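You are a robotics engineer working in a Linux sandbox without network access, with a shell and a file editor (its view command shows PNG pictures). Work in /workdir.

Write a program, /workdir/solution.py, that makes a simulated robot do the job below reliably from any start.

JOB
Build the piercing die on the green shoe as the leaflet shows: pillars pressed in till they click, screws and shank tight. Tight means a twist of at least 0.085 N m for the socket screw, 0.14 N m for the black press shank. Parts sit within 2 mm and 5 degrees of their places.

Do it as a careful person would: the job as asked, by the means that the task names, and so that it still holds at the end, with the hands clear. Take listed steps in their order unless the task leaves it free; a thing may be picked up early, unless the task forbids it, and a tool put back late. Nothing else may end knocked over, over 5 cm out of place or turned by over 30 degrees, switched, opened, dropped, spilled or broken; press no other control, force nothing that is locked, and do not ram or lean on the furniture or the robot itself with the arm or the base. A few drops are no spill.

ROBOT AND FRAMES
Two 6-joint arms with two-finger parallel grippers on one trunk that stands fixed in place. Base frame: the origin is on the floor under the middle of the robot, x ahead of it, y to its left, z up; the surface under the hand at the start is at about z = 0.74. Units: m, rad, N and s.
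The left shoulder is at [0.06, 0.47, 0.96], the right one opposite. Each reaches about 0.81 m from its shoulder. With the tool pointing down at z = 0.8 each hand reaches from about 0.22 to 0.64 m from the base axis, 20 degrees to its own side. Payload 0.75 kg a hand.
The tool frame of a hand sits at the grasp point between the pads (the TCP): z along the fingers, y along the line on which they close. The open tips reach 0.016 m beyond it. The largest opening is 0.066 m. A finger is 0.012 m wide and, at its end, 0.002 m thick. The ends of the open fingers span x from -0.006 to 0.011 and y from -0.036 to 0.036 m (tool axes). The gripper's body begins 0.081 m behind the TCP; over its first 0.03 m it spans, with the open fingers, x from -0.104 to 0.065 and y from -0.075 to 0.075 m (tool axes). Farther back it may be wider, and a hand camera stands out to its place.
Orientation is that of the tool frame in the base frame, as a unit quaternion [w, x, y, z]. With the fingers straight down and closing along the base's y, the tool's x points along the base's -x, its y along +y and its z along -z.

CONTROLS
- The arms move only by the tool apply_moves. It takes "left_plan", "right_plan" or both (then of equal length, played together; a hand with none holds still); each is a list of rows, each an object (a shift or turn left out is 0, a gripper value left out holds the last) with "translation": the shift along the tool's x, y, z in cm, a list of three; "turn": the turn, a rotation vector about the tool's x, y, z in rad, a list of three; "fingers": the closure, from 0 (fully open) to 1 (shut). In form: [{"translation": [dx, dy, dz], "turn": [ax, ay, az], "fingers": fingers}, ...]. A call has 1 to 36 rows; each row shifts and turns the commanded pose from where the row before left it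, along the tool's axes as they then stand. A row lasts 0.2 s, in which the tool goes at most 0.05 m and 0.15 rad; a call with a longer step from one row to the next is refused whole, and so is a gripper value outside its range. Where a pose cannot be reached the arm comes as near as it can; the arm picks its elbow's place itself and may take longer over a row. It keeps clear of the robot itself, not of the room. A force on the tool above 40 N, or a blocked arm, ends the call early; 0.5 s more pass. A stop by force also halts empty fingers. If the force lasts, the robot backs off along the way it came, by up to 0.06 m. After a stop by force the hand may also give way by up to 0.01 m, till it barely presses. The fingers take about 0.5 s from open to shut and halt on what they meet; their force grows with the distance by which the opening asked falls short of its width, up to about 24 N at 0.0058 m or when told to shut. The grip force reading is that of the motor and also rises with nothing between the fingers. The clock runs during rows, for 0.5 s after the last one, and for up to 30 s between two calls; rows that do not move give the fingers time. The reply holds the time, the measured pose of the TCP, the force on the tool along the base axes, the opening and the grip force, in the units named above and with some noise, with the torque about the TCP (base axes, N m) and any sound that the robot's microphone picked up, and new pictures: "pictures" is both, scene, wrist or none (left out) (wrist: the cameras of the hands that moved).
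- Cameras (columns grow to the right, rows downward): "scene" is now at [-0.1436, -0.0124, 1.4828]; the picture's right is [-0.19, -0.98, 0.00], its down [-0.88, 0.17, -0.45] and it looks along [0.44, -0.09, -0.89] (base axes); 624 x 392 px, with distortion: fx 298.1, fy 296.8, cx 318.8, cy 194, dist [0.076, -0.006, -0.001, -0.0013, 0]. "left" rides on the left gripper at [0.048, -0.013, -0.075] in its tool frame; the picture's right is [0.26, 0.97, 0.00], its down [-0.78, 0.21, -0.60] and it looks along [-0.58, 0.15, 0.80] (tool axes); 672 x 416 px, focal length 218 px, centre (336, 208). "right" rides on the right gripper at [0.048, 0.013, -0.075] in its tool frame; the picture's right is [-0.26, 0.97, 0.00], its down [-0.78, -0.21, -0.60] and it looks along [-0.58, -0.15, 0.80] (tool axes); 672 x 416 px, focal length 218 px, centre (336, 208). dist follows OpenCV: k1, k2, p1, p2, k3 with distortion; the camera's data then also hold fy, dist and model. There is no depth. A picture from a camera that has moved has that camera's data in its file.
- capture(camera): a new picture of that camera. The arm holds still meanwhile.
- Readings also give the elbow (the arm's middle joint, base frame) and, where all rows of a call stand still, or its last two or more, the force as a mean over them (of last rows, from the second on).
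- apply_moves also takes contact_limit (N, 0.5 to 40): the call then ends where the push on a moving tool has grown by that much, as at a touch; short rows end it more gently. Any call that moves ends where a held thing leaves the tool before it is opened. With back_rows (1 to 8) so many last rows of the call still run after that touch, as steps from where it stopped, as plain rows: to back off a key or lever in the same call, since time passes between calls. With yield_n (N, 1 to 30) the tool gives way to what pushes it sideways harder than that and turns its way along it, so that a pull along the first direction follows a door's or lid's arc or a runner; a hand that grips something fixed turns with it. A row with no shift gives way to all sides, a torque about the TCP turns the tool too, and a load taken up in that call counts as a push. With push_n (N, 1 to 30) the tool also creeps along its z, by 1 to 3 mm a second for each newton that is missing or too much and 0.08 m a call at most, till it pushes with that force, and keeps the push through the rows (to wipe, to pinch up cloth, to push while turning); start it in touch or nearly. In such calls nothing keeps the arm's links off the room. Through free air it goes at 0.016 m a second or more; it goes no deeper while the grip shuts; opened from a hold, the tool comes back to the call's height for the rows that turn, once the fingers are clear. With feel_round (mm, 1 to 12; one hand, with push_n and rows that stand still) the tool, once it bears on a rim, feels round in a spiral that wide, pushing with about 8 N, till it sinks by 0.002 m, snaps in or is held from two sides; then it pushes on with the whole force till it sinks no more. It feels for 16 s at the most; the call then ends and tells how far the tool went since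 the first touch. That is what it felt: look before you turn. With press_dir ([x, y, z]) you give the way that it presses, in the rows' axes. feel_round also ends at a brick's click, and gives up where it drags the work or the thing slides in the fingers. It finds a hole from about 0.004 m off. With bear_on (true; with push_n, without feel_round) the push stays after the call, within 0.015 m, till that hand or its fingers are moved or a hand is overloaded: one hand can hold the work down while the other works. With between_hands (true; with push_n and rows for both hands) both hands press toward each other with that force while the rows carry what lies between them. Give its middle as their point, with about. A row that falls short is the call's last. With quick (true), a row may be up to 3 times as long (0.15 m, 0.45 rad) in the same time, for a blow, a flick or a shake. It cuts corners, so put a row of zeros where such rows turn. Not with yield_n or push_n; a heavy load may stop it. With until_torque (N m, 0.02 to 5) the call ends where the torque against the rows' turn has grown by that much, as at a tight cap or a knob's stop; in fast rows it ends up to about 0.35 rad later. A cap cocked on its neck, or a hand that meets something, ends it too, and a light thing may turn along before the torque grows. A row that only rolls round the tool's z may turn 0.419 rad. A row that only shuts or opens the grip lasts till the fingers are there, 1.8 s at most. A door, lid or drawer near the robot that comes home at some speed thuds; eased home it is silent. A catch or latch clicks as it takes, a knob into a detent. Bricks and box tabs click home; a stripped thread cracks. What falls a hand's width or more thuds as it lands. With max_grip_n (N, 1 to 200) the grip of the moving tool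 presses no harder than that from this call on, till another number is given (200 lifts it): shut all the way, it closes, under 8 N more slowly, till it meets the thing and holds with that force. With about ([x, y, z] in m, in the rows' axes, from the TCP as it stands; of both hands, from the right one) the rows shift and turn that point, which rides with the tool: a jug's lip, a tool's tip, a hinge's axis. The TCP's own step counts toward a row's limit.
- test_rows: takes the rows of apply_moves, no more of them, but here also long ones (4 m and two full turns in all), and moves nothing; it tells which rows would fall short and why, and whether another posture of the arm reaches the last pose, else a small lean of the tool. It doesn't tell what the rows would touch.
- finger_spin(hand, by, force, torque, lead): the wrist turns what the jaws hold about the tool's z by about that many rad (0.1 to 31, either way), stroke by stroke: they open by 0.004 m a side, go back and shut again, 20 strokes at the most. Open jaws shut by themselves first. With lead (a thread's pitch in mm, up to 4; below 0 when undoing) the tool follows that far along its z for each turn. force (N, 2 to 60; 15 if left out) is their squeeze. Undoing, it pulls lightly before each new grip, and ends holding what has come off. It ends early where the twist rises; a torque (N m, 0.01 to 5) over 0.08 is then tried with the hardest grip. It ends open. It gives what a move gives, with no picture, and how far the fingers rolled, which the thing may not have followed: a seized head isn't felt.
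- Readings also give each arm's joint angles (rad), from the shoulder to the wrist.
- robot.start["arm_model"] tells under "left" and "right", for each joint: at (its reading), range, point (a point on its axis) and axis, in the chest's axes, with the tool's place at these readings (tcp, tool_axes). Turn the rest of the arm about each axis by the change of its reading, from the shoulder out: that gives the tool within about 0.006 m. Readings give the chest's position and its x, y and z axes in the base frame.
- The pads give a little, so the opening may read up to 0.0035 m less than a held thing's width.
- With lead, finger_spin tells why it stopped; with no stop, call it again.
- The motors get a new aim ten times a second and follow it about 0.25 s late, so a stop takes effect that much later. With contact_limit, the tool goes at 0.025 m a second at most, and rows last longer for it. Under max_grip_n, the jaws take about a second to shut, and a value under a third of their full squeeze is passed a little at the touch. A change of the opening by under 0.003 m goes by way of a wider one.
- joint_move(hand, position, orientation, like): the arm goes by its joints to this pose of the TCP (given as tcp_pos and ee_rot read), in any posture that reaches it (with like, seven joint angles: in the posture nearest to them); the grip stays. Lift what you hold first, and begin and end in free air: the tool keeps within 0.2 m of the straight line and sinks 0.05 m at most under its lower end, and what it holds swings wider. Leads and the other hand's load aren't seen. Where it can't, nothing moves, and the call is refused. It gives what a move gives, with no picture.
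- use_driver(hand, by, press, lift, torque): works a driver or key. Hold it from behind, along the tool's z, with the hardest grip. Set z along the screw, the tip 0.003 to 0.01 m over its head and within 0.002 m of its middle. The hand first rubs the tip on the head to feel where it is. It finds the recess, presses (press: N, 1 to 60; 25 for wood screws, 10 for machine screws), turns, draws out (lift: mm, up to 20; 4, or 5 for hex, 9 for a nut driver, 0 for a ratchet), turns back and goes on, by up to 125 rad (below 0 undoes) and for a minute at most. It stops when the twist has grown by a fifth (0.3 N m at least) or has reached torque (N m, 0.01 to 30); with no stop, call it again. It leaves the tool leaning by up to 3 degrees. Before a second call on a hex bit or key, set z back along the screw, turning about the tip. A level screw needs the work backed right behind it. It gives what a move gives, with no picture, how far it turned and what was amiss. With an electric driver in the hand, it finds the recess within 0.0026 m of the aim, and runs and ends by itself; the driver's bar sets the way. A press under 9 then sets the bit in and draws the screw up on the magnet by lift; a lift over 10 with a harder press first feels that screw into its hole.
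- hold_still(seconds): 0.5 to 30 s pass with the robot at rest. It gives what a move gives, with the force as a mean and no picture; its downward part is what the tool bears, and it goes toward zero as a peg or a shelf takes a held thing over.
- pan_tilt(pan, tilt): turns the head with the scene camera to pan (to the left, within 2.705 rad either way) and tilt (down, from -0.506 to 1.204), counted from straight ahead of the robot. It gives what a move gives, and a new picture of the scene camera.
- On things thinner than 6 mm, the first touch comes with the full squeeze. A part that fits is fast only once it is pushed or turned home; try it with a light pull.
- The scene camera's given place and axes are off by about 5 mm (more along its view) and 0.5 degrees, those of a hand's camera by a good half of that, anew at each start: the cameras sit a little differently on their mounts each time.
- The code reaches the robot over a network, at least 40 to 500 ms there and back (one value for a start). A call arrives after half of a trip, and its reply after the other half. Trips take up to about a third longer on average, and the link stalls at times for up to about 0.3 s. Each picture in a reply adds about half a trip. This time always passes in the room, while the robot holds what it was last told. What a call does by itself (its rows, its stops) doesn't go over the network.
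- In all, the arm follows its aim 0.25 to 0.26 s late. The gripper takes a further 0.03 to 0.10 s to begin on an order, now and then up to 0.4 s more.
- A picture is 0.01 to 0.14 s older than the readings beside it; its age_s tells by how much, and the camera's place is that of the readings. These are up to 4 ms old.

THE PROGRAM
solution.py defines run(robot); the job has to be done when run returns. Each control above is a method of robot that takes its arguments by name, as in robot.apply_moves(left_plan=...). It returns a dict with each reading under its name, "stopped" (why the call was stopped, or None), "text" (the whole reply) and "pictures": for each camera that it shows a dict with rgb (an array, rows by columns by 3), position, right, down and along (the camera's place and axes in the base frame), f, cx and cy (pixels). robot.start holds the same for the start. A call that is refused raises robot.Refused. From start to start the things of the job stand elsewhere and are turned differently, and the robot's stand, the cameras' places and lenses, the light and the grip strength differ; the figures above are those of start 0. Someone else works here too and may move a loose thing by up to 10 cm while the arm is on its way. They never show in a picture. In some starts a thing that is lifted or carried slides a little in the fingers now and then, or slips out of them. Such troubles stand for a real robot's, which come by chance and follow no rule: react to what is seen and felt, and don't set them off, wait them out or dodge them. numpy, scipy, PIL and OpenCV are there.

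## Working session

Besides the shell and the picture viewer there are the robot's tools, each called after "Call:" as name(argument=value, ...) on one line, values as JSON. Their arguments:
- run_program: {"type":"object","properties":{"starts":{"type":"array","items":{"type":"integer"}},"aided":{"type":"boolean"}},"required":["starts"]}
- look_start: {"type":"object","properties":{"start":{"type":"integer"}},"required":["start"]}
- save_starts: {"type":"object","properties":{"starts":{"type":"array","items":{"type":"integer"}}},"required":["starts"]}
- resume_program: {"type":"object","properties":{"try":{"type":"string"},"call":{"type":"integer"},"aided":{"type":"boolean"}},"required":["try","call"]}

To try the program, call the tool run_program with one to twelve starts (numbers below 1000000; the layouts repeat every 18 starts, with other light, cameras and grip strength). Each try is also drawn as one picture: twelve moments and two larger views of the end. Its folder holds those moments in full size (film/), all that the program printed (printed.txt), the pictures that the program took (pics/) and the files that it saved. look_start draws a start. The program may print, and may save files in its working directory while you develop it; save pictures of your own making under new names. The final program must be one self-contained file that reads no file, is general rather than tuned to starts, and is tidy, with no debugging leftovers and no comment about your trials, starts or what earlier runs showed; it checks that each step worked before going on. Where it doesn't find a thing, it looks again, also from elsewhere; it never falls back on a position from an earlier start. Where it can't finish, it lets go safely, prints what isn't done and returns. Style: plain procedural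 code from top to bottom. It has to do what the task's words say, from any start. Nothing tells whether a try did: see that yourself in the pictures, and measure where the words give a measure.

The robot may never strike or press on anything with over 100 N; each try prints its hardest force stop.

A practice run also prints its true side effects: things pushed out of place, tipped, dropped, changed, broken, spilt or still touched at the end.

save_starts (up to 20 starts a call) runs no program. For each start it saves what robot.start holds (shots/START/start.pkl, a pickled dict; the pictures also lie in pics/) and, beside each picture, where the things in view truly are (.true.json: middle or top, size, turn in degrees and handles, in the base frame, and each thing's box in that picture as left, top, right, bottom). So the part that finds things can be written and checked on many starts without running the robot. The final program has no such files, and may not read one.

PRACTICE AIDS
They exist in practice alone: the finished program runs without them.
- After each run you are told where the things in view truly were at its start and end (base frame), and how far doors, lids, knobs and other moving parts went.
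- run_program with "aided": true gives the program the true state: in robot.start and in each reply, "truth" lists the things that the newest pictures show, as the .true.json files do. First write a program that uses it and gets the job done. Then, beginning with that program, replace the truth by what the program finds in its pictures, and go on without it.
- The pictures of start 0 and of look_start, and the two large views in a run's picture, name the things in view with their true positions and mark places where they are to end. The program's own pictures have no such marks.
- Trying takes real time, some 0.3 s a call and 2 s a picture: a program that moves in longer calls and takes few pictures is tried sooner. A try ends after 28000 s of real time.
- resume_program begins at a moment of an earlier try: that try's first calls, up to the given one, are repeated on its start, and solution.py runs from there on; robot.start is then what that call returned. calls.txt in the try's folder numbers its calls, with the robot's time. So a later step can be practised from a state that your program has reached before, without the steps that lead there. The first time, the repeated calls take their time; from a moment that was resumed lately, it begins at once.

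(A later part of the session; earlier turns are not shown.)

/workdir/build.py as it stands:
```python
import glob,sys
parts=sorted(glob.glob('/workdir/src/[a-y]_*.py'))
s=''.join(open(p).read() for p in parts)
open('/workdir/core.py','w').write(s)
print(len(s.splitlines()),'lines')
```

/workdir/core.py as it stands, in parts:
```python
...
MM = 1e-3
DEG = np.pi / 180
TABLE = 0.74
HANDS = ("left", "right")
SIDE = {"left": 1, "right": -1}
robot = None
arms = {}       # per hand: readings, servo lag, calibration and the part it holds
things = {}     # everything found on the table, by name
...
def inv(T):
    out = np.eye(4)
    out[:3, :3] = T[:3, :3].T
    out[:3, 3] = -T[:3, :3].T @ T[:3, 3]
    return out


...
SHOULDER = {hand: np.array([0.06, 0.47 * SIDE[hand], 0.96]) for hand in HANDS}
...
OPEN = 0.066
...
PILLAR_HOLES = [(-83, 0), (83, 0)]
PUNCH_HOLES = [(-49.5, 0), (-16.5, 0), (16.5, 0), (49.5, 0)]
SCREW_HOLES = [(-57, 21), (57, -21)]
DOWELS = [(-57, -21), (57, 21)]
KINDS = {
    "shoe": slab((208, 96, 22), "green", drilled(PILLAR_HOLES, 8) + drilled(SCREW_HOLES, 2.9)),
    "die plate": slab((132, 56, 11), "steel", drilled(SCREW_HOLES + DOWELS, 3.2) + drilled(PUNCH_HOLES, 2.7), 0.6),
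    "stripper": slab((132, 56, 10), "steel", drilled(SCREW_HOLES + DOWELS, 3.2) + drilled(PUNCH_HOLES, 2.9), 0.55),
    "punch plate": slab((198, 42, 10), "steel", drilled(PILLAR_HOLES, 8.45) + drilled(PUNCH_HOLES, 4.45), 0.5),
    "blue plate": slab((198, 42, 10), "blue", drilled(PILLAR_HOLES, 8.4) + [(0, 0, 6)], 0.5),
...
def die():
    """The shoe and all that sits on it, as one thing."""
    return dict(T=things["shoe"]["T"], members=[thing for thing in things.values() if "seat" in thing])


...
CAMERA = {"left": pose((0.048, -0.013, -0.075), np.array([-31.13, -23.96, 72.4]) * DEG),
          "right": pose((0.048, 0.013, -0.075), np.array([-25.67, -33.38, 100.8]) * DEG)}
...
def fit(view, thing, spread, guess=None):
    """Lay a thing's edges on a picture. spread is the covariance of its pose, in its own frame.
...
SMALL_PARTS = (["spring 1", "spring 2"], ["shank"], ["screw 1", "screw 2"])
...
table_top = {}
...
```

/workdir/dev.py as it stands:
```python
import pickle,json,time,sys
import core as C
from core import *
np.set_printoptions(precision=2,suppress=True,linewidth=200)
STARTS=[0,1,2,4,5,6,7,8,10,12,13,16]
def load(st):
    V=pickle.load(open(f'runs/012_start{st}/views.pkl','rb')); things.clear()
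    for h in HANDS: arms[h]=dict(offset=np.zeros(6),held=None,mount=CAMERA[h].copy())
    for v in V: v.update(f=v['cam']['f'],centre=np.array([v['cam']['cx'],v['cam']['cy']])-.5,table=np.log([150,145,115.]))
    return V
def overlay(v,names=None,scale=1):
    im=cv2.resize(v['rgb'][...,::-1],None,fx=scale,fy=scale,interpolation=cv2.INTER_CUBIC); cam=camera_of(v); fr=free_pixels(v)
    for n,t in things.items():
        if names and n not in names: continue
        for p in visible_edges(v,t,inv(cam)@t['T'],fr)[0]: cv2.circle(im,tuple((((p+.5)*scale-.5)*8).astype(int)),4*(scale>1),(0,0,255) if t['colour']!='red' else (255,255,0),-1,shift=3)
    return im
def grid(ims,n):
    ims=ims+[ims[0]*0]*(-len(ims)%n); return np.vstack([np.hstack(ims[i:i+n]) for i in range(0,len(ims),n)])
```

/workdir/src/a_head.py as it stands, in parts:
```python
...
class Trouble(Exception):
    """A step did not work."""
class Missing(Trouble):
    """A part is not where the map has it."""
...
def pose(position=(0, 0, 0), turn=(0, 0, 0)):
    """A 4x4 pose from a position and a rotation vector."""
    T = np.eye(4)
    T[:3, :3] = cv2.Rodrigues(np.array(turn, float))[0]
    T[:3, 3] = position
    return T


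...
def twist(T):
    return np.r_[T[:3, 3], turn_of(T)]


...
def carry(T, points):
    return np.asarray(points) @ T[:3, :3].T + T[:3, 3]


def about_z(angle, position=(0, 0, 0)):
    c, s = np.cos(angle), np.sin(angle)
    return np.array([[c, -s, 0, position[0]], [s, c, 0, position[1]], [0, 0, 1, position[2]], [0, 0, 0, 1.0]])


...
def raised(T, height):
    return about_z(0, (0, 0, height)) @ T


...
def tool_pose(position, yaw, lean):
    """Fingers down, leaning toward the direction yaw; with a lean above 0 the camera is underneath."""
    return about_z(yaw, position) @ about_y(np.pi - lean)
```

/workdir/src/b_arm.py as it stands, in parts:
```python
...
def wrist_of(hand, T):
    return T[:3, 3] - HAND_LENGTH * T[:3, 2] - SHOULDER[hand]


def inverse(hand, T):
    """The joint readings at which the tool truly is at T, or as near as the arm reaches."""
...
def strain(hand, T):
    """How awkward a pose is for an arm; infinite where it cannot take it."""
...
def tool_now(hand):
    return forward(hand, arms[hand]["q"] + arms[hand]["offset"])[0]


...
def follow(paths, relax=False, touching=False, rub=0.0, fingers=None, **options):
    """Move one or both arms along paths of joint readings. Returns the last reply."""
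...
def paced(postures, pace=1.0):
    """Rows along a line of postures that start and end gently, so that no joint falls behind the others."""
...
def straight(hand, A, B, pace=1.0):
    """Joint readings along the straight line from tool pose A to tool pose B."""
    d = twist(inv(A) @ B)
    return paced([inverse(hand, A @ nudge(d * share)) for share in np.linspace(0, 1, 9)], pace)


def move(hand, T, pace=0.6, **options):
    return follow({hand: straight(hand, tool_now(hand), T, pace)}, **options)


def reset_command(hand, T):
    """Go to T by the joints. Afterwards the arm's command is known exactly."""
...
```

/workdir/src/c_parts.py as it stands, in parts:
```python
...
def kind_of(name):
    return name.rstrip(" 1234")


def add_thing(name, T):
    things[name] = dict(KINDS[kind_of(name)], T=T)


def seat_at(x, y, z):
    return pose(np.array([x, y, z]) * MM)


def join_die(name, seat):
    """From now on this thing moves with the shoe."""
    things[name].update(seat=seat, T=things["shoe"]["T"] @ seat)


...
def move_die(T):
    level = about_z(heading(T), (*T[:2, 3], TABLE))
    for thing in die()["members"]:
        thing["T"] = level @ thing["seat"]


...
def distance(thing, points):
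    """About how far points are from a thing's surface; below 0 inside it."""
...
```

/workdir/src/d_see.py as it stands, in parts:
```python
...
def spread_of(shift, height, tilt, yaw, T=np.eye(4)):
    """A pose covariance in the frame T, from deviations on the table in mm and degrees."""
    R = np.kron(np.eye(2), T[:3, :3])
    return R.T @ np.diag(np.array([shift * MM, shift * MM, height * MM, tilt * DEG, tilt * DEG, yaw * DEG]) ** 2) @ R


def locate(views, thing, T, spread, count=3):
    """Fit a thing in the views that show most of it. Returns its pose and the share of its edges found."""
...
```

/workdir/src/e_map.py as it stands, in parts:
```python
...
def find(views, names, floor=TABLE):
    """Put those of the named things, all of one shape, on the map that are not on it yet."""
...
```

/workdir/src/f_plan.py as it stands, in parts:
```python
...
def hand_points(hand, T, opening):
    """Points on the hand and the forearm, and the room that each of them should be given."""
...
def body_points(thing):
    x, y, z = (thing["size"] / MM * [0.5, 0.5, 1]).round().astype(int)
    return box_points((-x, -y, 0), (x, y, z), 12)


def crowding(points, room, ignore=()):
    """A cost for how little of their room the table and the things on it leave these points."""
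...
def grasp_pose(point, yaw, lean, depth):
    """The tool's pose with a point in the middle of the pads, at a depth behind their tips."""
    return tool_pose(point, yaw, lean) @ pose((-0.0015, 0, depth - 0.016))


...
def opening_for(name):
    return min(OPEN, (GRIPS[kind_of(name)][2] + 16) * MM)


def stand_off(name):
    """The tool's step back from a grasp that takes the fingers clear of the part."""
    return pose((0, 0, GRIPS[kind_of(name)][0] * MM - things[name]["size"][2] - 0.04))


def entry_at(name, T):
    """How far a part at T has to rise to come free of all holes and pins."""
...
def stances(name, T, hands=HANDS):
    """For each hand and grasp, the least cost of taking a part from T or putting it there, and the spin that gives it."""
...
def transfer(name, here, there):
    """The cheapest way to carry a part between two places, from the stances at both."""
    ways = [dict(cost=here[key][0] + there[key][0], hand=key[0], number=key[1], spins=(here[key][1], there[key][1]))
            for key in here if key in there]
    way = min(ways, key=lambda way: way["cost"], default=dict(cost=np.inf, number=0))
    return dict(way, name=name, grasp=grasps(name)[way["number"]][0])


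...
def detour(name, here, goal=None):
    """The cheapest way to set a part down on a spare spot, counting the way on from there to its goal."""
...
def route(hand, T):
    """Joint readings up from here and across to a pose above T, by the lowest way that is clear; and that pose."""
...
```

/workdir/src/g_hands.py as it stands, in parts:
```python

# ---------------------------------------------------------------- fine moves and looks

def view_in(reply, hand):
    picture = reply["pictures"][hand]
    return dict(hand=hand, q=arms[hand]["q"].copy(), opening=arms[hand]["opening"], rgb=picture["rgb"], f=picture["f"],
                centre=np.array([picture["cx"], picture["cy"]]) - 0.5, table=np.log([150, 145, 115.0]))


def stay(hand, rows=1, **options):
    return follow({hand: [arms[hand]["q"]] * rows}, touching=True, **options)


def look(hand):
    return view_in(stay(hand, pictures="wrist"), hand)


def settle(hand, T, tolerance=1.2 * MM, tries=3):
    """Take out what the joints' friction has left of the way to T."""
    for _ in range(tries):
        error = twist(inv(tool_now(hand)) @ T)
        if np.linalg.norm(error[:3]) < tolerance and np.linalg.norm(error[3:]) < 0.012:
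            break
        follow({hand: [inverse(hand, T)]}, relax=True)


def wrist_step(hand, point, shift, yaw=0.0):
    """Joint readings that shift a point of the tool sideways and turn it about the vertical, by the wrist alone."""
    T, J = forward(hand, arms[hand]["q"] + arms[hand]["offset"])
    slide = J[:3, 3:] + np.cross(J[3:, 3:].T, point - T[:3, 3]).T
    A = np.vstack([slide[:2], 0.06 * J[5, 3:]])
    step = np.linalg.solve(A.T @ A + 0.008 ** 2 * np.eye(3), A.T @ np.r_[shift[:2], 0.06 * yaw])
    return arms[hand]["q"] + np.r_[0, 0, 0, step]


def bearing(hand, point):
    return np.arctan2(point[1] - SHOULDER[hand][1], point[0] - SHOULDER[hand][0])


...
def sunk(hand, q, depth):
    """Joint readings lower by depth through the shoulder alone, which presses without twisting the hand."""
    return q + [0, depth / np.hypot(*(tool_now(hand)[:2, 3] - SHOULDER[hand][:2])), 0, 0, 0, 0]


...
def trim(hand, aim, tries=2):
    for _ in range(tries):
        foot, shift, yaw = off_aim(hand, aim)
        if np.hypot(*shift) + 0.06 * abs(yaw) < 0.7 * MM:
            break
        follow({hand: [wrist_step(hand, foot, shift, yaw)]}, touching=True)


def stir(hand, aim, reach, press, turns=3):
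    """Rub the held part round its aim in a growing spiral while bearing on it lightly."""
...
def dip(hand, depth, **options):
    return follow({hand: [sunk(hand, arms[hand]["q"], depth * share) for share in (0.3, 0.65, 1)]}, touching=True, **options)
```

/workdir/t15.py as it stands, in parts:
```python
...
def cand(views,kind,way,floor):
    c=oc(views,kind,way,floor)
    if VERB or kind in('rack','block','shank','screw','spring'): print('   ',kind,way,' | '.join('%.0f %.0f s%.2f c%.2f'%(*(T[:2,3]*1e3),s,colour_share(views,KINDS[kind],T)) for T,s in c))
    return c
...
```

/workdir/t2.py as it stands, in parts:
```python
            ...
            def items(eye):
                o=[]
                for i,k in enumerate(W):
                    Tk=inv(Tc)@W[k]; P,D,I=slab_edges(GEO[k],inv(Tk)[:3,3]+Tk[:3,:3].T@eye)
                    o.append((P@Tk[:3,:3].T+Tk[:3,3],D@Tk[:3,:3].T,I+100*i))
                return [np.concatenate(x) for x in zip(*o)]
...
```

```bash
cd /workdir; python - <<'EOF'
s=open('src/g_hands.py').read()
s=s[s.index('# ------'):]
s=s.replace('''def view_in(reply, hand):''','''PARK = {hand: tool_pose((0.25, 0.48 * SIDE[hand], 1.03), 0, 0) for hand in HANDS}
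# Where the left hand looks from (x, y, z, yaw, lean); the right one mirrors it.
OUTLOOKS = [(0.27, 0.30, 1.00, 0, 0), (0.35, 0.27, 0.93, -90, 0), (0.40, 0.28, 0.98, 0, 5), (0.50, 0.28, 0.99, 0, 20),
            (0.48, 0.10, 0.98, -10, 25), (0.45, 0.10, 0.93, -70, 35), (0.38, 0.02, 0.93, -90, 10), (0.38, 0.08, 0.97, 0, 12),
            (0.33, 0.15, 0.93, 20, 30), (0.36, 0.15, 0.93, 80, 0), (0.29, 0.06, 0.97, 0, 0), (0.36, 0.12, 0.93, -50, -15)]


def view_in(reply, hand):''')
i=s.index('def settle'); j=s.index('def wrist_step')
s=s[:i]+'''def settle(hand, T, tolerance):
    """Take out what the joints' friction has left of the way to T. Returns the distance that remains."""
    for _ in range(3):
        error = twist(inv(tool_now(hand)) @ T)
        if np.linalg.norm(error[:3]) < tolerance and np.linalg.norm(error[3:]) < 0.012 or np.linalg.norm(error[:3]) > 0.02:
            break
        follow({hand: [inverse(hand, T)]}, relax=True)
    return np.linalg.norm((tool_now(hand) - T)[:3, 3])


def travel(hand, T, fingers=None):
    """Go to T over everything that stands between; the fingers take their opening before the way down."""
    for _ in range(3):
        path, above = route(hand, T)
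        if not follow({hand: path})["cut"] and not follow({hand: straight(hand, above, T)}, True, fingers=fingers)["cut"]:
            return
    raise Trouble(f"the way of the {hand} arm is blocked")


def park(but=None):
    for hand in HANDS:
        if hand != but and np.linalg.norm((tool_now(hand) - PARK[hand])[:3, 3]) > 0.05:
            travel(hand, PARK[hand])


def survey(again):
    """Pictures of the whole table from both hands. Each time again they are taken from other places."""
    dx, dy, dz = [(0, 0, 0), (-0.03, 0.04, 0.01), (0, -0.04, 0.03)][again % 3]
    views = []
    for hand in HANDS:
        park()
        for x, y, z, yaw, lean in OUTLOOKS:
            T = tool_pose((x + dx, (y + dy) * SIDE[hand], z + dz), yaw * DEG * SIDE[hand], lean * DEG)
            path = paced([arms[hand]["q"], inverse(hand, T)])
            views.append(view_in(follow({hand: path}, True, fingers=OPEN, pictures="wrist"), hand))
    park()
    return views


def refit(view, thing, spread):
    """Take a thing's pose from a close view, if that shows it."""
    result = fit(view, thing, spread)
    if result["score"] > 0.48:
        thing["T"] = result["T"]
    return result["score"] > 0.48


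def refit_die(view, shift=1.5, yaw=0.6):
    seen = die()
    if refit(view, seen, spread_of(shift, 0.5, 0.15, yaw)):
        move_die(seen["T"])
        return True
    return False


def refit_held(view):
    """Measure how the part sits in the fingers. It can slide along the pads and swivel between them."""
    arm = arms[view["hand"]]
    thing, G = things[arm["held"]], inv(arm["grip"])
    lever = np.block([[G[:3, :3], np.cross(G[:3, 3], G[:3, :3].T).T], [np.zeros((3, 3)), G[:3, :3]]])
    for slide, swivel in ((2, 3), (6, 10)):
        if refit(view, thing, lever @ np.diag(np.r_[np.r_[slide, 1, slide] * MM, np.r_[1, swivel, 1] * DEG] ** 2) @ lever.T):
            arm["grip"] = inv(tool_now(view["hand"])) @ thing["T"]
            return


'''+s[j:]
open('src/g_hands.py','w').write(s.rstrip('\n')+'\n\n\n')
EOF
cat > src/h_carry.py <<'EOF'
# ---------------------------------------------------------------- carrying a part

def holds(hand, name):
    return abs(arms[hand]["opening"] - (GRIPS[kind_of(name)][2] - 1) * MM) < 0.003


def withdraw(hand, opening, step):
    """Open the fingers and step back."""
    stay(hand, relax=True)
    arms[hand]["held"] = None
    move(hand, tool_now(hand) @ step, 0.4, touching=True, fingers=opening)
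    reset_command(hand, tool_now(hand))


def draw_out(hand, S):
    """Lift the held part clear of its place S; where it binds, stir it loose."""
    name = arms[hand]["held"]
    clear, line = S[2, 3] + entry_at(name, S) + 0.01, tool_now(hand)
    for _ in range(9):
        before = things[name]["T"][2, 3]
        if before > clear:
            return
        step = min(clear + 0.008 - before, 0.025)
        move(hand, raised(line, tool_now(hand)[2, 3] + step - line[2, 3]), 0.35, touching=True)
        if things[name]["T"][2, 3] < before + 0.3 * step:
            stir(hand, things[name]["T"], 0.001, -0.005, 1)
    raise Trouble(name + " does not come free")


def pick_up(way):
    name, hand, thing = way["name"], way["hand"], things[way["name"]]
    park(but=hand)
    thing["T"] = thing["T"] @ about_z(way["spins"][0])
    travel(hand, thing["T"] @ way["grasp"] @ stand_off(name), opening_for(name))
    if not refit(look(hand), thing, spread_of(3, 0.7, 0.3, 2, thing["T"])):
        raise Missing(name + " is no longer where it was")
    G, thing["home"] = thing["T"] @ way["grasp"], thing["T"]
    settle(hand, G @ stand_off(name), 3 * MM)
    move(hand, G, 0.4, relax=True)
    if settle(hand, G, 1 * MM) < 4 * MM:
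        stay(hand, fingers=0)
    if not holds(hand, name):
        withdraw(hand, opening_for(name), stand_off(name))
        raise Missing(name + " did not come between the fingers")
    arms[hand].update(held=name, grip=inv(tool_now(hand)) @ thing["T"])
    draw_out(hand, thing["home"])
    refit_held(look(hand))


def feed(hand, S, entry):
    """Lower the held part to S, stirring it wherever it catches. Returns how high above S it stays."""
    thing, grip = things[arms[hand]["held"]], arms[hand]["grip"]

    def height():
        return thing["T"][2, 3] - S[2, 3]

    move(hand, raised(S, entry + 0.003) @ inv(grip), 0.3)
    gap, out = max(height() - entry, 0), S[:2, 3] - SHOULDER[hand][:2]
    swing = out * gap * (SHOULDER[hand][2] - thing["T"][2, 3]) / (out @ out)
    trim(hand, pose((*swing, 0)) @ S)
    dip(hand, max(height() - entry, 0) + 0.004)
    caught, stirs, line = height() > entry - 0.002, 0, None
    while height() > 0.0012 and stirs < 4:
        if caught:
            stirs += 1
            press = 0.0025 + 0.0015 * stirs * (line is not None)
            stir(hand, thing["T"] if height() < entry - 0.0015 else S, 0.001 + 0.001 * stirs, press, 2 + stirs)
        before = height()
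        if before < entry - 0.005:
            line = tool_now(hand) if line is None else line
            step = min(before + 0.002, 0.012)
            move(hand, raised(line, tool_now(hand)[2, 3] - step - line[2, 3]), 0.25, touching=True)
        else:
            step = min(before + 0.002, 0.004)
            dip(hand, step)
        caught = before - height() < 0.4 * min(step, before)
        stirs *= before - height() < 0.006
    return height()


def press_home(hand):
    """Press the held pillar until it clicks."""
    thing = things[arms[hand]["held"]]
    for depth in (0.008, 0.012, 0.016, 0.02, 0.02):
        if thing.get("clicked"):
            break
        dip(hand, depth)
        if depth > 0.015 and not thing.get("clicked"):
            stir(hand, thing["T"], 0.002, 0.012, 2)
    return thing.get("clicked", False)


def set_down(hand, target, on_die):
    """Put the held part at a target, given on the die or on the table, let go and see where it is."""
    name = arms[hand]["held"]
    thing = things[name]

    def place():
        return things["shoe"]["T"] @ target if on_die else target

    for _ in range(4):
        entry = entry_at(name, place())
        hover = raised(place(), entry + 0.02) @ inv(arms[hand]["grip"])
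        if strain(hand, hover) + crowding(*hand_points(hand, hover, arms[hand]["opening"]), [name]) > BLOCKED:
            raise Trouble(name + " has turned too far in the fingers")
        travel(hand, hover)
        view = look(hand)
        refit_held(view)
        if on_die:
            refit_die(view)
        if feed(hand, place(), entry) < 0.003 and (kind_of(name) != "pillar" or not on_die or press_home(hand)):
            break
        draw_out(hand, place())
    else:
        raise Trouble(name + " does not go in")
    withdraw(hand, opening_for(name), stand_off(name))
    thing["T"], view = place(), look(hand)
    if on_die:
        refit_die(view)
        thing["T"] = place()
    if not refit(view, thing, spread_of(0.7 if on_die else 2, 4 if on_die else 0.7, 1, 1, thing["T"])):
        raise Missing(name + " is not seen where it was put")


def put_back():
    for hand, arm in arms.items():
        if arm["held"]:
            set_down(hand, things[arm["held"]]["home"], False)


def look_for(name, places, again):
    """Find a part anew: at the places where it may have stayed, else anywhere on the table."""
    views, thing = survey(again), things.pop(name)
    move_die(locate(views, die(), things["shoe"]["T"], spread_of(3, 0.5, 0.2, 1.5))[0])
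    found = [locate(views, thing, T, spread_of(3, 3, 2, 3, T), 5) for T in places]
    thing["T"], score = max(found, key=lambda entry: entry[1])
    try:
        if score < 0.62:
            find(views, [name])
            thing["T"] = things[name]["T"]
    finally:
        things[name] = thing


def off_seat(name, seat):
    """How far a part is above its seat on the die; infinite where it is not over that seat."""
    error = inv(things["shoe"]["T"] @ seat) @ things[name]["T"]
    askew = 0 if "sections" in things[name] else abs(error[1, 0])
    if np.hypot(*error[:2, 3]) > 0.002 or error[2, 2] < np.cos(3.5 * DEG) or askew > 0.04 or error[2, 3] < -0.003:
        return np.inf
    return error[2, 3] if kind_of(name) != "pillar" or things[name].get("clicked") else np.inf


def best_way(name, target):
    """The way to carry a part to a target on the die: directly where that suits a hand, else by a spare spot."""
    here = stances(name, things[name]["T"])
    goal = None if target is None else stances(name, things["shoe"]["T"] @ target)
    way = dict(transfer(name, here, goal or {}), target=target, on_die=True)
    if way["cost"] > 14:
        other = detour(name, here, goal)
        if other["cost"] + 6 < way["cost"]:
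            way = dict(other, on_die=False)
    if way["cost"] == np.inf:
        raise Missing("no hand can get at " + name)
    return way


def bring(name, seat=None, early=0.0):
    """Bring a part to its seat on the die, letting go of it early above that; with no seat, to a spare spot."""
    places, lost = [things[name]["T"]], 0
    for _ in range(9):
        try:
            if lost:
                look_for(name, places, lost - 1)
                lost = 0
            put_back()
            if seat is not None and off_seat(name, seat) < 0.0018 + early * (kind_of(name) in THREADS):
                return
            way = best_way(name, None if seat is None else raised(seat, early))
            target = way["target"] @ about_z(way["spins"][1])
            places = [things[name]["T"], things["shoe"]["T"] @ target if way["on_die"] else target]
            pick_up(way)
            set_down(way["hand"], target, way["on_die"])
            if seat is None:
                return
        except Trouble as trouble:
            print(trouble)
            lost += bool(lost) or isinstance(trouble, Missing)
    raise Trouble(name + " could not be put in its place")


EOF
cat > src/i_job.py <<'EOF'
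# ---------------------------------------------------------------- screwing

# Pitch and depth of the grip on the head (mm), and the twist to be read at the wrist (N m), friction included.
THREADS = {"screw": (1.0, 5, 0.16), "shank": (1.25, 12, 0.28)}
STROKE = 2.6


def roll(hand, angle, press=0.0, **options):
    """Turn the last joint alone, to an angle counted the way that tightens."""
    q, end = sunk(hand, arms[hand]["q"], press), -SIDE[hand] * angle
    angles = np.linspace(q[5], end, int(abs(end - q[5]) / 0.4) + 2)
    return follow({hand: [np.r_[q[:5], a] for a in angles]}, touching=True, **options)


def rolled(hand):
    return -SIDE[hand] * arms[hand]["q"][5]


def centre_on(hand, point):
    """Bring the middle between the fingertips to a point, from above."""
    def tips():
        return carry(tool_now(hand), (0, 0, 0.016))

    if tips()[2] < point[2] - 0.0012:
        move(hand, raised(tool_now(hand), 0.004), touching=True)
    for _ in range(2):
        if tips()[2] > point[2] + 0.0006:
            dip(hand, tips()[2] - point[2])
        if np.hypot(*(point - tips())[:2]) > 0.001:
            follow({hand: [wrist_step(hand, tips(), point - tips())]}, touching=True)


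def tighten(hand, name, tight):
    """Turn on in short steps, bearing down so that the pads stay on the head. Returns whether the twist was reached."""
    dip(hand, 0.003)
    twists = []
    stay(hand, fingers=0)
    while holds(hand, name) and len(twists) < 12:
        twists.append(roll(hand, rolled(hand) + 0.22, 0.004)[hand + "_wrist_torque"][2])
        if twists[-1] >= tight or len(twists) > 4 and min(twists[-4:]) > 0.72 * tight:
            return True
    return False


def screw_down(name, seat):
    """Turn a part that stands in its thread down to its seat and tighten it. Returns whether that worked."""
    thing, (pitch, depth, tight) = things[name], THREADS[kind_of(name)]
    opening = (GRIPS[kind_of(name)][2] + 8) * MM

    def tips(height):
        return carry(things["shoe"]["T"] @ seat, (0, 0, thing["size"][2] - depth * MM + height))

    def upright(hand, height):
        return tool_pose(tips(height + 0.016), bearing(hand, tips(0)) + STROKE, 0)

    hand = min(HANDS, key=lambda hand: np.linalg.norm(wrist_of(hand, upright(hand, 0))))
    above, done = off_seat(name, seat), False
    park(but=hand)
    travel(hand, upright(hand, above + depth * MM + 0.02), opening)
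    refit_die(look(hand))
    move(hand, upright(hand, above + 0.002), 0.3)
    for _ in range(20):
        centre_on(hand, tips(max(above - 0.002, 0)))
        met = roll(hand, STROKE, fingers=0, until_torque=0.3 * tight)["stopped"]
        held = holds(hand, name)
        above -= held * pitch * MM * (rolled(hand) + STROKE) / (2 * np.pi)
        roll(hand, -STROKE, fingers=opening)
        if met and held and above < 0.003:
            centre_on(hand, tips(0))
            done = tighten(hand, name, tight)
            if not done:
                roll(hand, -STROKE, fingers=opening)
        if done or above < -0.004:
            break
    withdraw(hand, opening, stand_off(name))
    view = look(hand)
    refit_die(view)
    thing["T"] = things["shoe"]["T"] @ seat
    return refit(view, thing, spread_of(0.5, 3, 0.7, 0.01)) and off_seat(name, seat) < 0.0015 and done


# ---------------------------------------------------------------- sliding the die

WORK_X = 0.345      # with the shoe this near, a hand can stand upright over each of its threads
SHARES = np.linspace(0, 1, 7)


def loose_parts():
    return [name for names in SMALL_PARTS for name in names if "seat" not in things[name]]


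def lane(shift):
    """Points that the shoe passes through on its way."""
    body = carry(things["shoe"]["T"], body_points(things["shoe"]))
    return np.vstack([body + share * shift for share in np.linspace(0, 1, 11)])


def work_shift():
    """The shift that brings the shoe into good reach of both arms, between the things that stay."""
    x, y = things["shoe"]["T"][:2, 3]

    def cost(shift):
        points = lane(shift) + [0, 0, 0.016]
        return crowding(points, np.full(len(points), 0.015), loose_parts() + ["shoe", "dowel 1", "dowel 2"]) + 30 * abs(y + shift[1] - 0.02)

    return min((np.array([WORK_X - x, aside, 0]) for aside in np.linspace(-0.03, 0.03, 13)), key=cost)


def handhold(hand, point, depth, opening, shift):
    """The tool's pose at a point of the die that suits a hand best all along the die's way."""
    ignore = loose_parts() + [name for name, thing in things.items() if "seat" in thing]
    point = carry(things["shoe"]["T"], np.array(point) * MM)

    def cost(T):
        poses = [pose(share * shift) @ T for share in SHARES]
        return max(strain(hand, P) + crowding(*hand_points(hand, P, opening), ignore) for P in poses) + 8 * (1 + T[2, 2])

    return min((grasp_pose(point, bearing(hand, point) * share, lean * DEG, depth)
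                for lean in range(30, 61, 5) for share in (0.6, 0.8, 1)), key=cost)


def slide_die(handholds, shift, gap):
    """Move both hands by a shift, the die following them after a gap; then see where it has got to."""
    count = int(np.linalg.norm(shift) / 0.003) + 1
    for shares in np.array_split(np.arange(1, count + 1) / count, count // 15 + 1):
        paths = {hand: [inverse(hand, pose(share * shift) @ T) for share in shares] for hand, T in handholds.items()}
        if follow(paths, touching=True)["cut"] or not gap and min(arm["opening"] for arm in arms.values()) < 0.003:
            break
    moved = np.mean([(tool_now(hand) - T)[:3, 3] for hand, T in handholds.items()], 0)
    move_die(pose(moved * max(1 - gap / np.linalg.norm(moved), 0)) @ things["shoe"]["T"])
    for hand in HANDS:
        withdraw(hand, 0 if gap else 0.026, pose((0, 0, -0.06)))
    views = [view_in(stay(hand, fingers=OPEN, pictures="wrist"), hand) for hand in HANDS]
    if not all([refit_die(view, 4, 2) for view in views]):
        move_die(locate(survey(0), die(), things["shoe"]["T"], spread_of(15, 0.5, 0.2, 6))[0])


def dowel_holds(shift):
    return {hand: handhold(hand, (x, y, 36), 0.005, 0.026, shift) for hand, (x, y) in zip(HANDS, DOWELS)}


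def in_the_way(shift):
    """The loose parts that the shoe or the hands would come near while drawing it."""
    hands = np.vstack([hand_points(hand, pose(share * shift) @ T, 0.026)[0]
                       for hand, T in dowel_holds(shift).items() for share in SHARES])
    start, passed, found = lane(0 * shift), lane(shift), []
    for name in loose_parts():
        gap = distance(things[name], passed).min()
        if gap < 0.015 or gap < min(0.03, distance(things[name], start).min() - 0.003) or distance(things[name], hands).min() < 0.012:
            found.append(name)
    return sorted(found, key=lambda name: -things[name]["size"][2])


def draw_near():
    """Clear the shoe's lane and draw the shoe toward the robot by its two dowels."""
    shift = work_shift()
    goal = things["shoe"]["T"][:3, 3] + shift
    for _ in range(8):
        blocking = in_the_way(shift)
        if blocking:
            bring(blocking[0])
            continue
        handholds = dowel_holds(shift)
        for hand, T in handholds.items():
            travel(hand, T @ pose((0, 0, -0.045)), 0.026)
            before = things["shoe"]["T"]
            refit_die(look(hand), 2.5, 1)
            handholds[hand] = T = things["shoe"]["T"] @ inv(before) @ T
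            move(hand, T, 0.4, relax=True)
            settle(hand, T, 1.5 * MM)
            stay(hand, fingers=0)
        slide_die(handholds, shift, 0)
        shift = goal - things["shoe"]["T"][:3, 3]
        if np.linalg.norm(shift) < 0.015:
            return
    raise Trouble("the shoe could not be drawn near")


def push_back(home):
    """Push the die back to where the shoe stood, with the shut fingers against its near face."""
    for _ in range(4):
        shift = (home - things["shoe"]["T"])[:3, 3]
        if shift[0] < 0.015:
            break
        shift *= 1 + 0.012 / shift[0]
        handholds = {hand: handhold(hand, (-80 * SIDE[hand], -62, 12), 0, 0, shift) for hand in HANDS}
        for hand, T in handholds.items():
            travel(hand, T @ pose((0, 0, -0.03)), 0)
            move(hand, T, 0.4, relax=True)
            settle(hand, T, 2 * MM)
        slide_die(handholds, shift, 0.01)
    if np.linalg.norm((home - things["shoe"]["T"])[:3, 3]) > 0.045:
        raise Trouble("the die does not go back to its place")


# ---------------------------------------------------------------- the job

# The leaflet's steps: the kind of part, its seat on the shoe, and how far above that the fingers let go of it (mm).
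STEPS = ([("die plate", (0, 0, 22), 0), ("stripper", (0, 0, 33), 0)]
         + [("screw", (x, y, 15), 6) for x, y in SCREW_HOLES]
         + [("pillar", (x, y, 5.5), 0) for x, y in PILLAR_HOLES[::-1]]
         + [("spring", (x, y, 27), 0) for x, y in PILLAR_HOLES]
         + [("punch plate", (0, 0, 73), 0)]
         + [("punch", (x, y, 34), 7) for x, y in PUNCH_HOLES[::-1]]
         + [("blue plate", (0, 0, 88), 0), ("shank", (0, 0, 88.5), 8)])


def start_up(robot):
    link["robot"] = robot
    things.clear()
    add_thing("base", pose((-0.01, 0, TABLE)))
    for hand in HANDS:
        arms[hand] = dict(offset=np.zeros(6), mount=CAMERA[hand], held=None)
    for hand in sorted(HANDS, key=lambda hand: -SIDE[hand] * robot.start[hand + "_tcp_pos"][1]):
        reset_command(hand, PARK[hand])


def map_everything():
    stages = [map_shoe, map_table, map_plates, map_rack, map_block, map_small_parts]
    for again in range(4):
        views = survey(again)
        try:
            while stages:
                stages[0](views)
                stages.pop(0)
            return
        except Trouble as trouble:
            print(trouble)
    raise Trouble("not everything was found")


def do_step(kind, seat, early):
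    """Put the handiest part of a kind on its seat, and screw it down if it has a thread."""
    seat, early = seat_at(*seat), early * MM
    names = [name for name, thing in things.items() if kind_of(name) == kind and "seat" not in thing]
    if len(names) > 1:
        goal = stances(names[0], things["shoe"]["T"] @ raised(seat, early))
        names.sort(key=lambda name: transfer(name, stances(name, things[name]["T"]), goal)["cost"])
    for _ in range(3):
        bring(names[0], seat, early)
        if kind not in THREADS or screw_down(names[0], seat):
            join_die(names[0], seat)
            return
    raise Trouble(names[0] + " does not get tight")


def let_go():
    """Set down whatever is still held: where it came from or, failing that, right below."""
    try:
        put_back()
    except Trouble:
        for hand, arm in arms.items():
            if arm["held"]:
                foot = things[arm["held"]]["T"][2, 3]
                move(hand, raised(tool_now(hand), TABLE - foot), 0.3, touching=True, contact_limit=15)
                withdraw(hand, opening_for(arm["held"]), stand_off(arm["held"]))


def run(robot):
    steps, home = list(STEPS), None
    try:
        start_up(robot)
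        map_everything()
        home = things["shoe"]["T"]
        draw_near()
        while steps:
            do_step(*steps[0])
            steps.pop(0)
    except (Trouble, robot.Refused) as trouble:
        print(f"Stopped: {trouble}. Not done: {', '.join(step[0] for step in steps)}.")
    for ending in (let_go, lambda: home is None or push_back(home), park):
        try:
            ending()
        except (Trouble, robot.Refused) as trouble:
            print(f"Not done: {trouble}.")
    if not steps:
        print("The die is built.")
EOF
python build.py
cat > t24.py <<'EOF'
"""dry run of the planner on the found maps"""
from dev import *
def desc(w):
    if w['cost']==np.inf: return 'NONE'
    lean=np.arctan2(w['grasp'][0,2],-w['grasp'][2,2])/DEG; T=things[w['name']]['T']@about_z(w['spins'][0])@w['grasp']
    return '%s %s c%.1f lean %.0f'%(w['name'],w['hand'][0],w['cost'],lean)+('' if w.get('on_die') else ' -> %s%s'%(np.round(w['target'][:2,3],2),'' if w['target'][2,2]>.9 else ' lying'))
for st in [int(a) for a in sys.argv[1:]]:
    a,t,tt=pickle.load(open(f'v/found{st}.pkl','rb')); arms.update(a); things.clear(); things.update(t); table_top.update(tt); t0=time.process_time()
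    for n in things: things[n].update({k:v for k,v in KINDS[kind_of(n)].items()})
    home=things['shoe']['T']; shift=work_shift(); H=dowel_holds(shift); out=[]
    print('==',st,home[:2,3],'shift',shift[:2],[round(np.arccos(-T[2,2])/DEG) for T in H.values()],in_the_way(shift))
    try:
        for k in range(6):
            b=in_the_way(shift)
            if not b: break
            w=best_way(b[0],None); out.append(desc(w)); things[b[0]]['T']=w['target']
        move_die(pose(shift)@home)
        for kind,seat,early in STEPS:
            seat=seat_at(*seat); tg=raised(seat,early*MM); names=[n for n,t in things.items() if kind_of(n)==kind and 'seat' not in t]
            if len(names)>1:
                goal=stances(names[0],things['shoe']['T']@tg); names.sort(key=lambda n:transfer(n,stances(n,things[n]['T']),goal)['cost'])
            for k in range(3):
                w=best_way(names[0],tg); out.append(desc(w))
                if w['on_die']: break
                things[names[0]]['T']=w['target']
            join_die(names[0],seat)
        sh=(home-things['shoe']['T'])[:3,3]; out.append('push %s'%[round(np.arccos(-handhold(h,(-80*SIDE[h],-62,12),0,0,sh)[2,2])/DEG) for h in HANDS])
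    except Trouble as e: out.append('TROUBLE %s'%e)
    print(' | '.join(out),'%.0fs'%(time.process_time()-t0))
EOF
(python t15.py 0 1 2 4 5 6 > v/o1.txt 2>&1 &  python t15.py 7 8 10 12 13 16 > v/o2.txt 2>&1; wait); cat v/o1.txt v/o2.txt | grep -v '^  ' | cut -c1-150; python t24.py 0
```

```text
1702 lines
Traceback (most recent call last):
NameError: name 'colour_share' is not defined. Did you mean: 'colour_map'?
Traceback (most recent call last):
NameError: name 'colour_share' is not defined. Did you mean: 'colour_map'?
== 0 [ 0.44 -0.  ] shift [-0.1   0.02] [30, 30] ['spring 1', 'spring 2']
spring 1 l c0.0 lean 0 -> [0.44 0.47] | spring 2 r c0.0 lean 0 -> [ 0.43 -0.56] | die plate l c0.4 lean 0 | stripper l c0.3 lean 0 | screw 2 l c0.0 lean 5 | screw 1 r c0.0 lean 0 | pillar 2 l c0.3 lean 15 | pillar 1 l c0.0 lean 0 | spring 1 l c0.1 lean -5 | spring 2 r c0.1 lean -5 | punch plate r c2.1 lean 5 | punch 4 l c0.1 lean 15 | punch 1 l c0.0 lean 5 | punch 3 l c0.0 lean 0 | punch 2 l c0.0 lean 0 | blue plate r c1.1 lean 10 | shank r c0.3 lean 20 | push [30, 30] 53s
```

```bash
cd /workdir; wc -l src/*; python - <<'EOF'
t=open('t15.py').read()
t=t.replace("'%.0f %.0f s%.2f c%.2f'%(*(T[:2,3]*1e3),s,colour_share(views,KINDS[kind],T)) for T,s in c)","'%.0f %.0f s%.2f'%(*(T[:2,3]*1e3),s) for T,s in c)")
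open('t15.py','w').write(t)
EOF
(python t15.py 0 1 2 4 5 6 > v/o1.txt 2>&1 &  python t15.py 7 8 10 12 13 16 > v/o2.txt 2>&1; wait); cat v/o1.txt v/o2.txt | grep -v '^  ' | cut -c1-150; grep -h lying v/o1.txt v/o2.txt | cut -c1-150
```

```text
   84 src/a_head.py
  179 src/b_arm.py
   97 src/c_parts.py
  257 src/d_see.py
  305 src/e_map.py
  169 src/f_plan.py
  143 src/g_hands.py
  191 src/h_carry.py
  277 src/i_job.py
 1702 total
0 [ 8.6 10.8 45.4 50.6 54.  61.7] [-3.45 -0.76] {} [ 0.19 -0.63] [0.71 0.58]
1 [ 8.5 10.5 44.3 48.7 52.3 61.9] [-3.81  0.15] {} [ 0.24 -0.63] [0.75 0.58]
2 [ 8.1  9.8 42.9 46.4 49.1 65.9] [3.12 0.39] {} [ 0.24 -0.57] [0.8  0.63]
4 [ 7.7  9.7 42.4 45.9 48.3 53.7] [1.83 4.29] {'punch 1': [-2.0, 37.0], 'punch 3': [-1.0, -35.0], 'shank': [4.0, -1.0]} [ 0.24 -0.65] [0.78 0.49]
5 [ 6.1  7.2 27.7 29.9 31.4 35.1] [ 3.26 -7.13] {'punch plate': [-4.0, 2.0], 'die plate': [3.0, 4.0], 'pillar 1': [5.0, 1.0], 'pillar 2': [4.0, 0.0], 
6 [ 3.8  4.9 24.6 27.3 29.3 33.6] [-8.61  3.41] {'block': [-9.0, -567.0], 'screw 1': [10.0, 316.0], 'screw 2': [3.0, -1.0]} [ 0.18 -0.65] [0.72 0.53]
7 [ 7.4  9.5 44.3 49.6 53.1 61.6] [3.66 2.64] {'screw 1': [4.0, -0.0]} [ 0.17 -0.57] [0.7  0.63]
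8 [ 7.3  9.4 45.7 51.1 54.7 75.5] [ 2.21 -1.26] {} [ 0.28 -0.52] [0.82 0.65]
10 [ 6.5  8.2 41.2 46.4 49.4 56.1] [ 0.72 -2.75] {} [ 0.29 -0.62] [0.85 0.58]
12 [ 7.1  8.8 37.2 41.  43.1 54.4] [1.05 1.18] {} [ 0.19 -0.62] [0.72 0.58]
13 [ 5.2  6.2 25.4 28.  29.6 34.3] [-1.57 -2.35] {} [ 0.19 -0.62] [0.74 0.58]
16 [ 3.9  4.8 24.8 27.3 28.8 33.1] [-0.89 -2.1 ] {} [ 0.28 -0.62] [0.82 0.57]
    screw lying 417 330 s0.48 | 325 317 s0.36 | 337 313 s0.43 | 371 297 s0.47 | 439 336 s0.39
    screw lying 786 -429 s0.17 | 361 -185 s0.36 | 656 80 s0.31 | 468 261 s0.26 | 786 -429 s0.14 | 621 634 s0.10
    shank lying 572 -163 s0.73
```

```bash
cd /workdir; ls; wc -l src/*.py core.py; cat build.py
```

```text
__pycache__
an1.py
an2.py
an3.py
an4.py
an5.py
an6.py
band.py
build.py
cal.pkl
core.py
crop.py
dev.py
kin0.py
lay.py
mont.py
pics
plan18.py
runs
shots
show.py
solution.py
src
start0
t1.py
t10.py
t11.py
t12.py
t13.py
t14.py
t15.py
t16.py
t17.py
t18.py
t19.py
t2.py
t20.py
t21.py
t22.py
t23.py
t24.py
t3.py
t4.py
t5.py
t6.py
t7.py
t8.py
t9.py
v
vis0.py
vis1.py
xl.py
xlib.py
    84 src/a_head.py
   179 src/b_arm.py
    97 src/c_parts.py
   257 src/d_see.py
   305 src/e_map.py
   169 src/f_plan.py
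   143 src/g_hands.py
   191 src/h_carry.py
   277 src/i_job.py
  1702 core.py
  3404 total
import glob,sys
parts=sorted(glob.glob('/workdir/src/[a-y]_*.py'))
s=''.join(open(p).read() for p in parts)
open('/workdir/core.py','w').write(s)
print(len(s.splitlines()),'lines')
```

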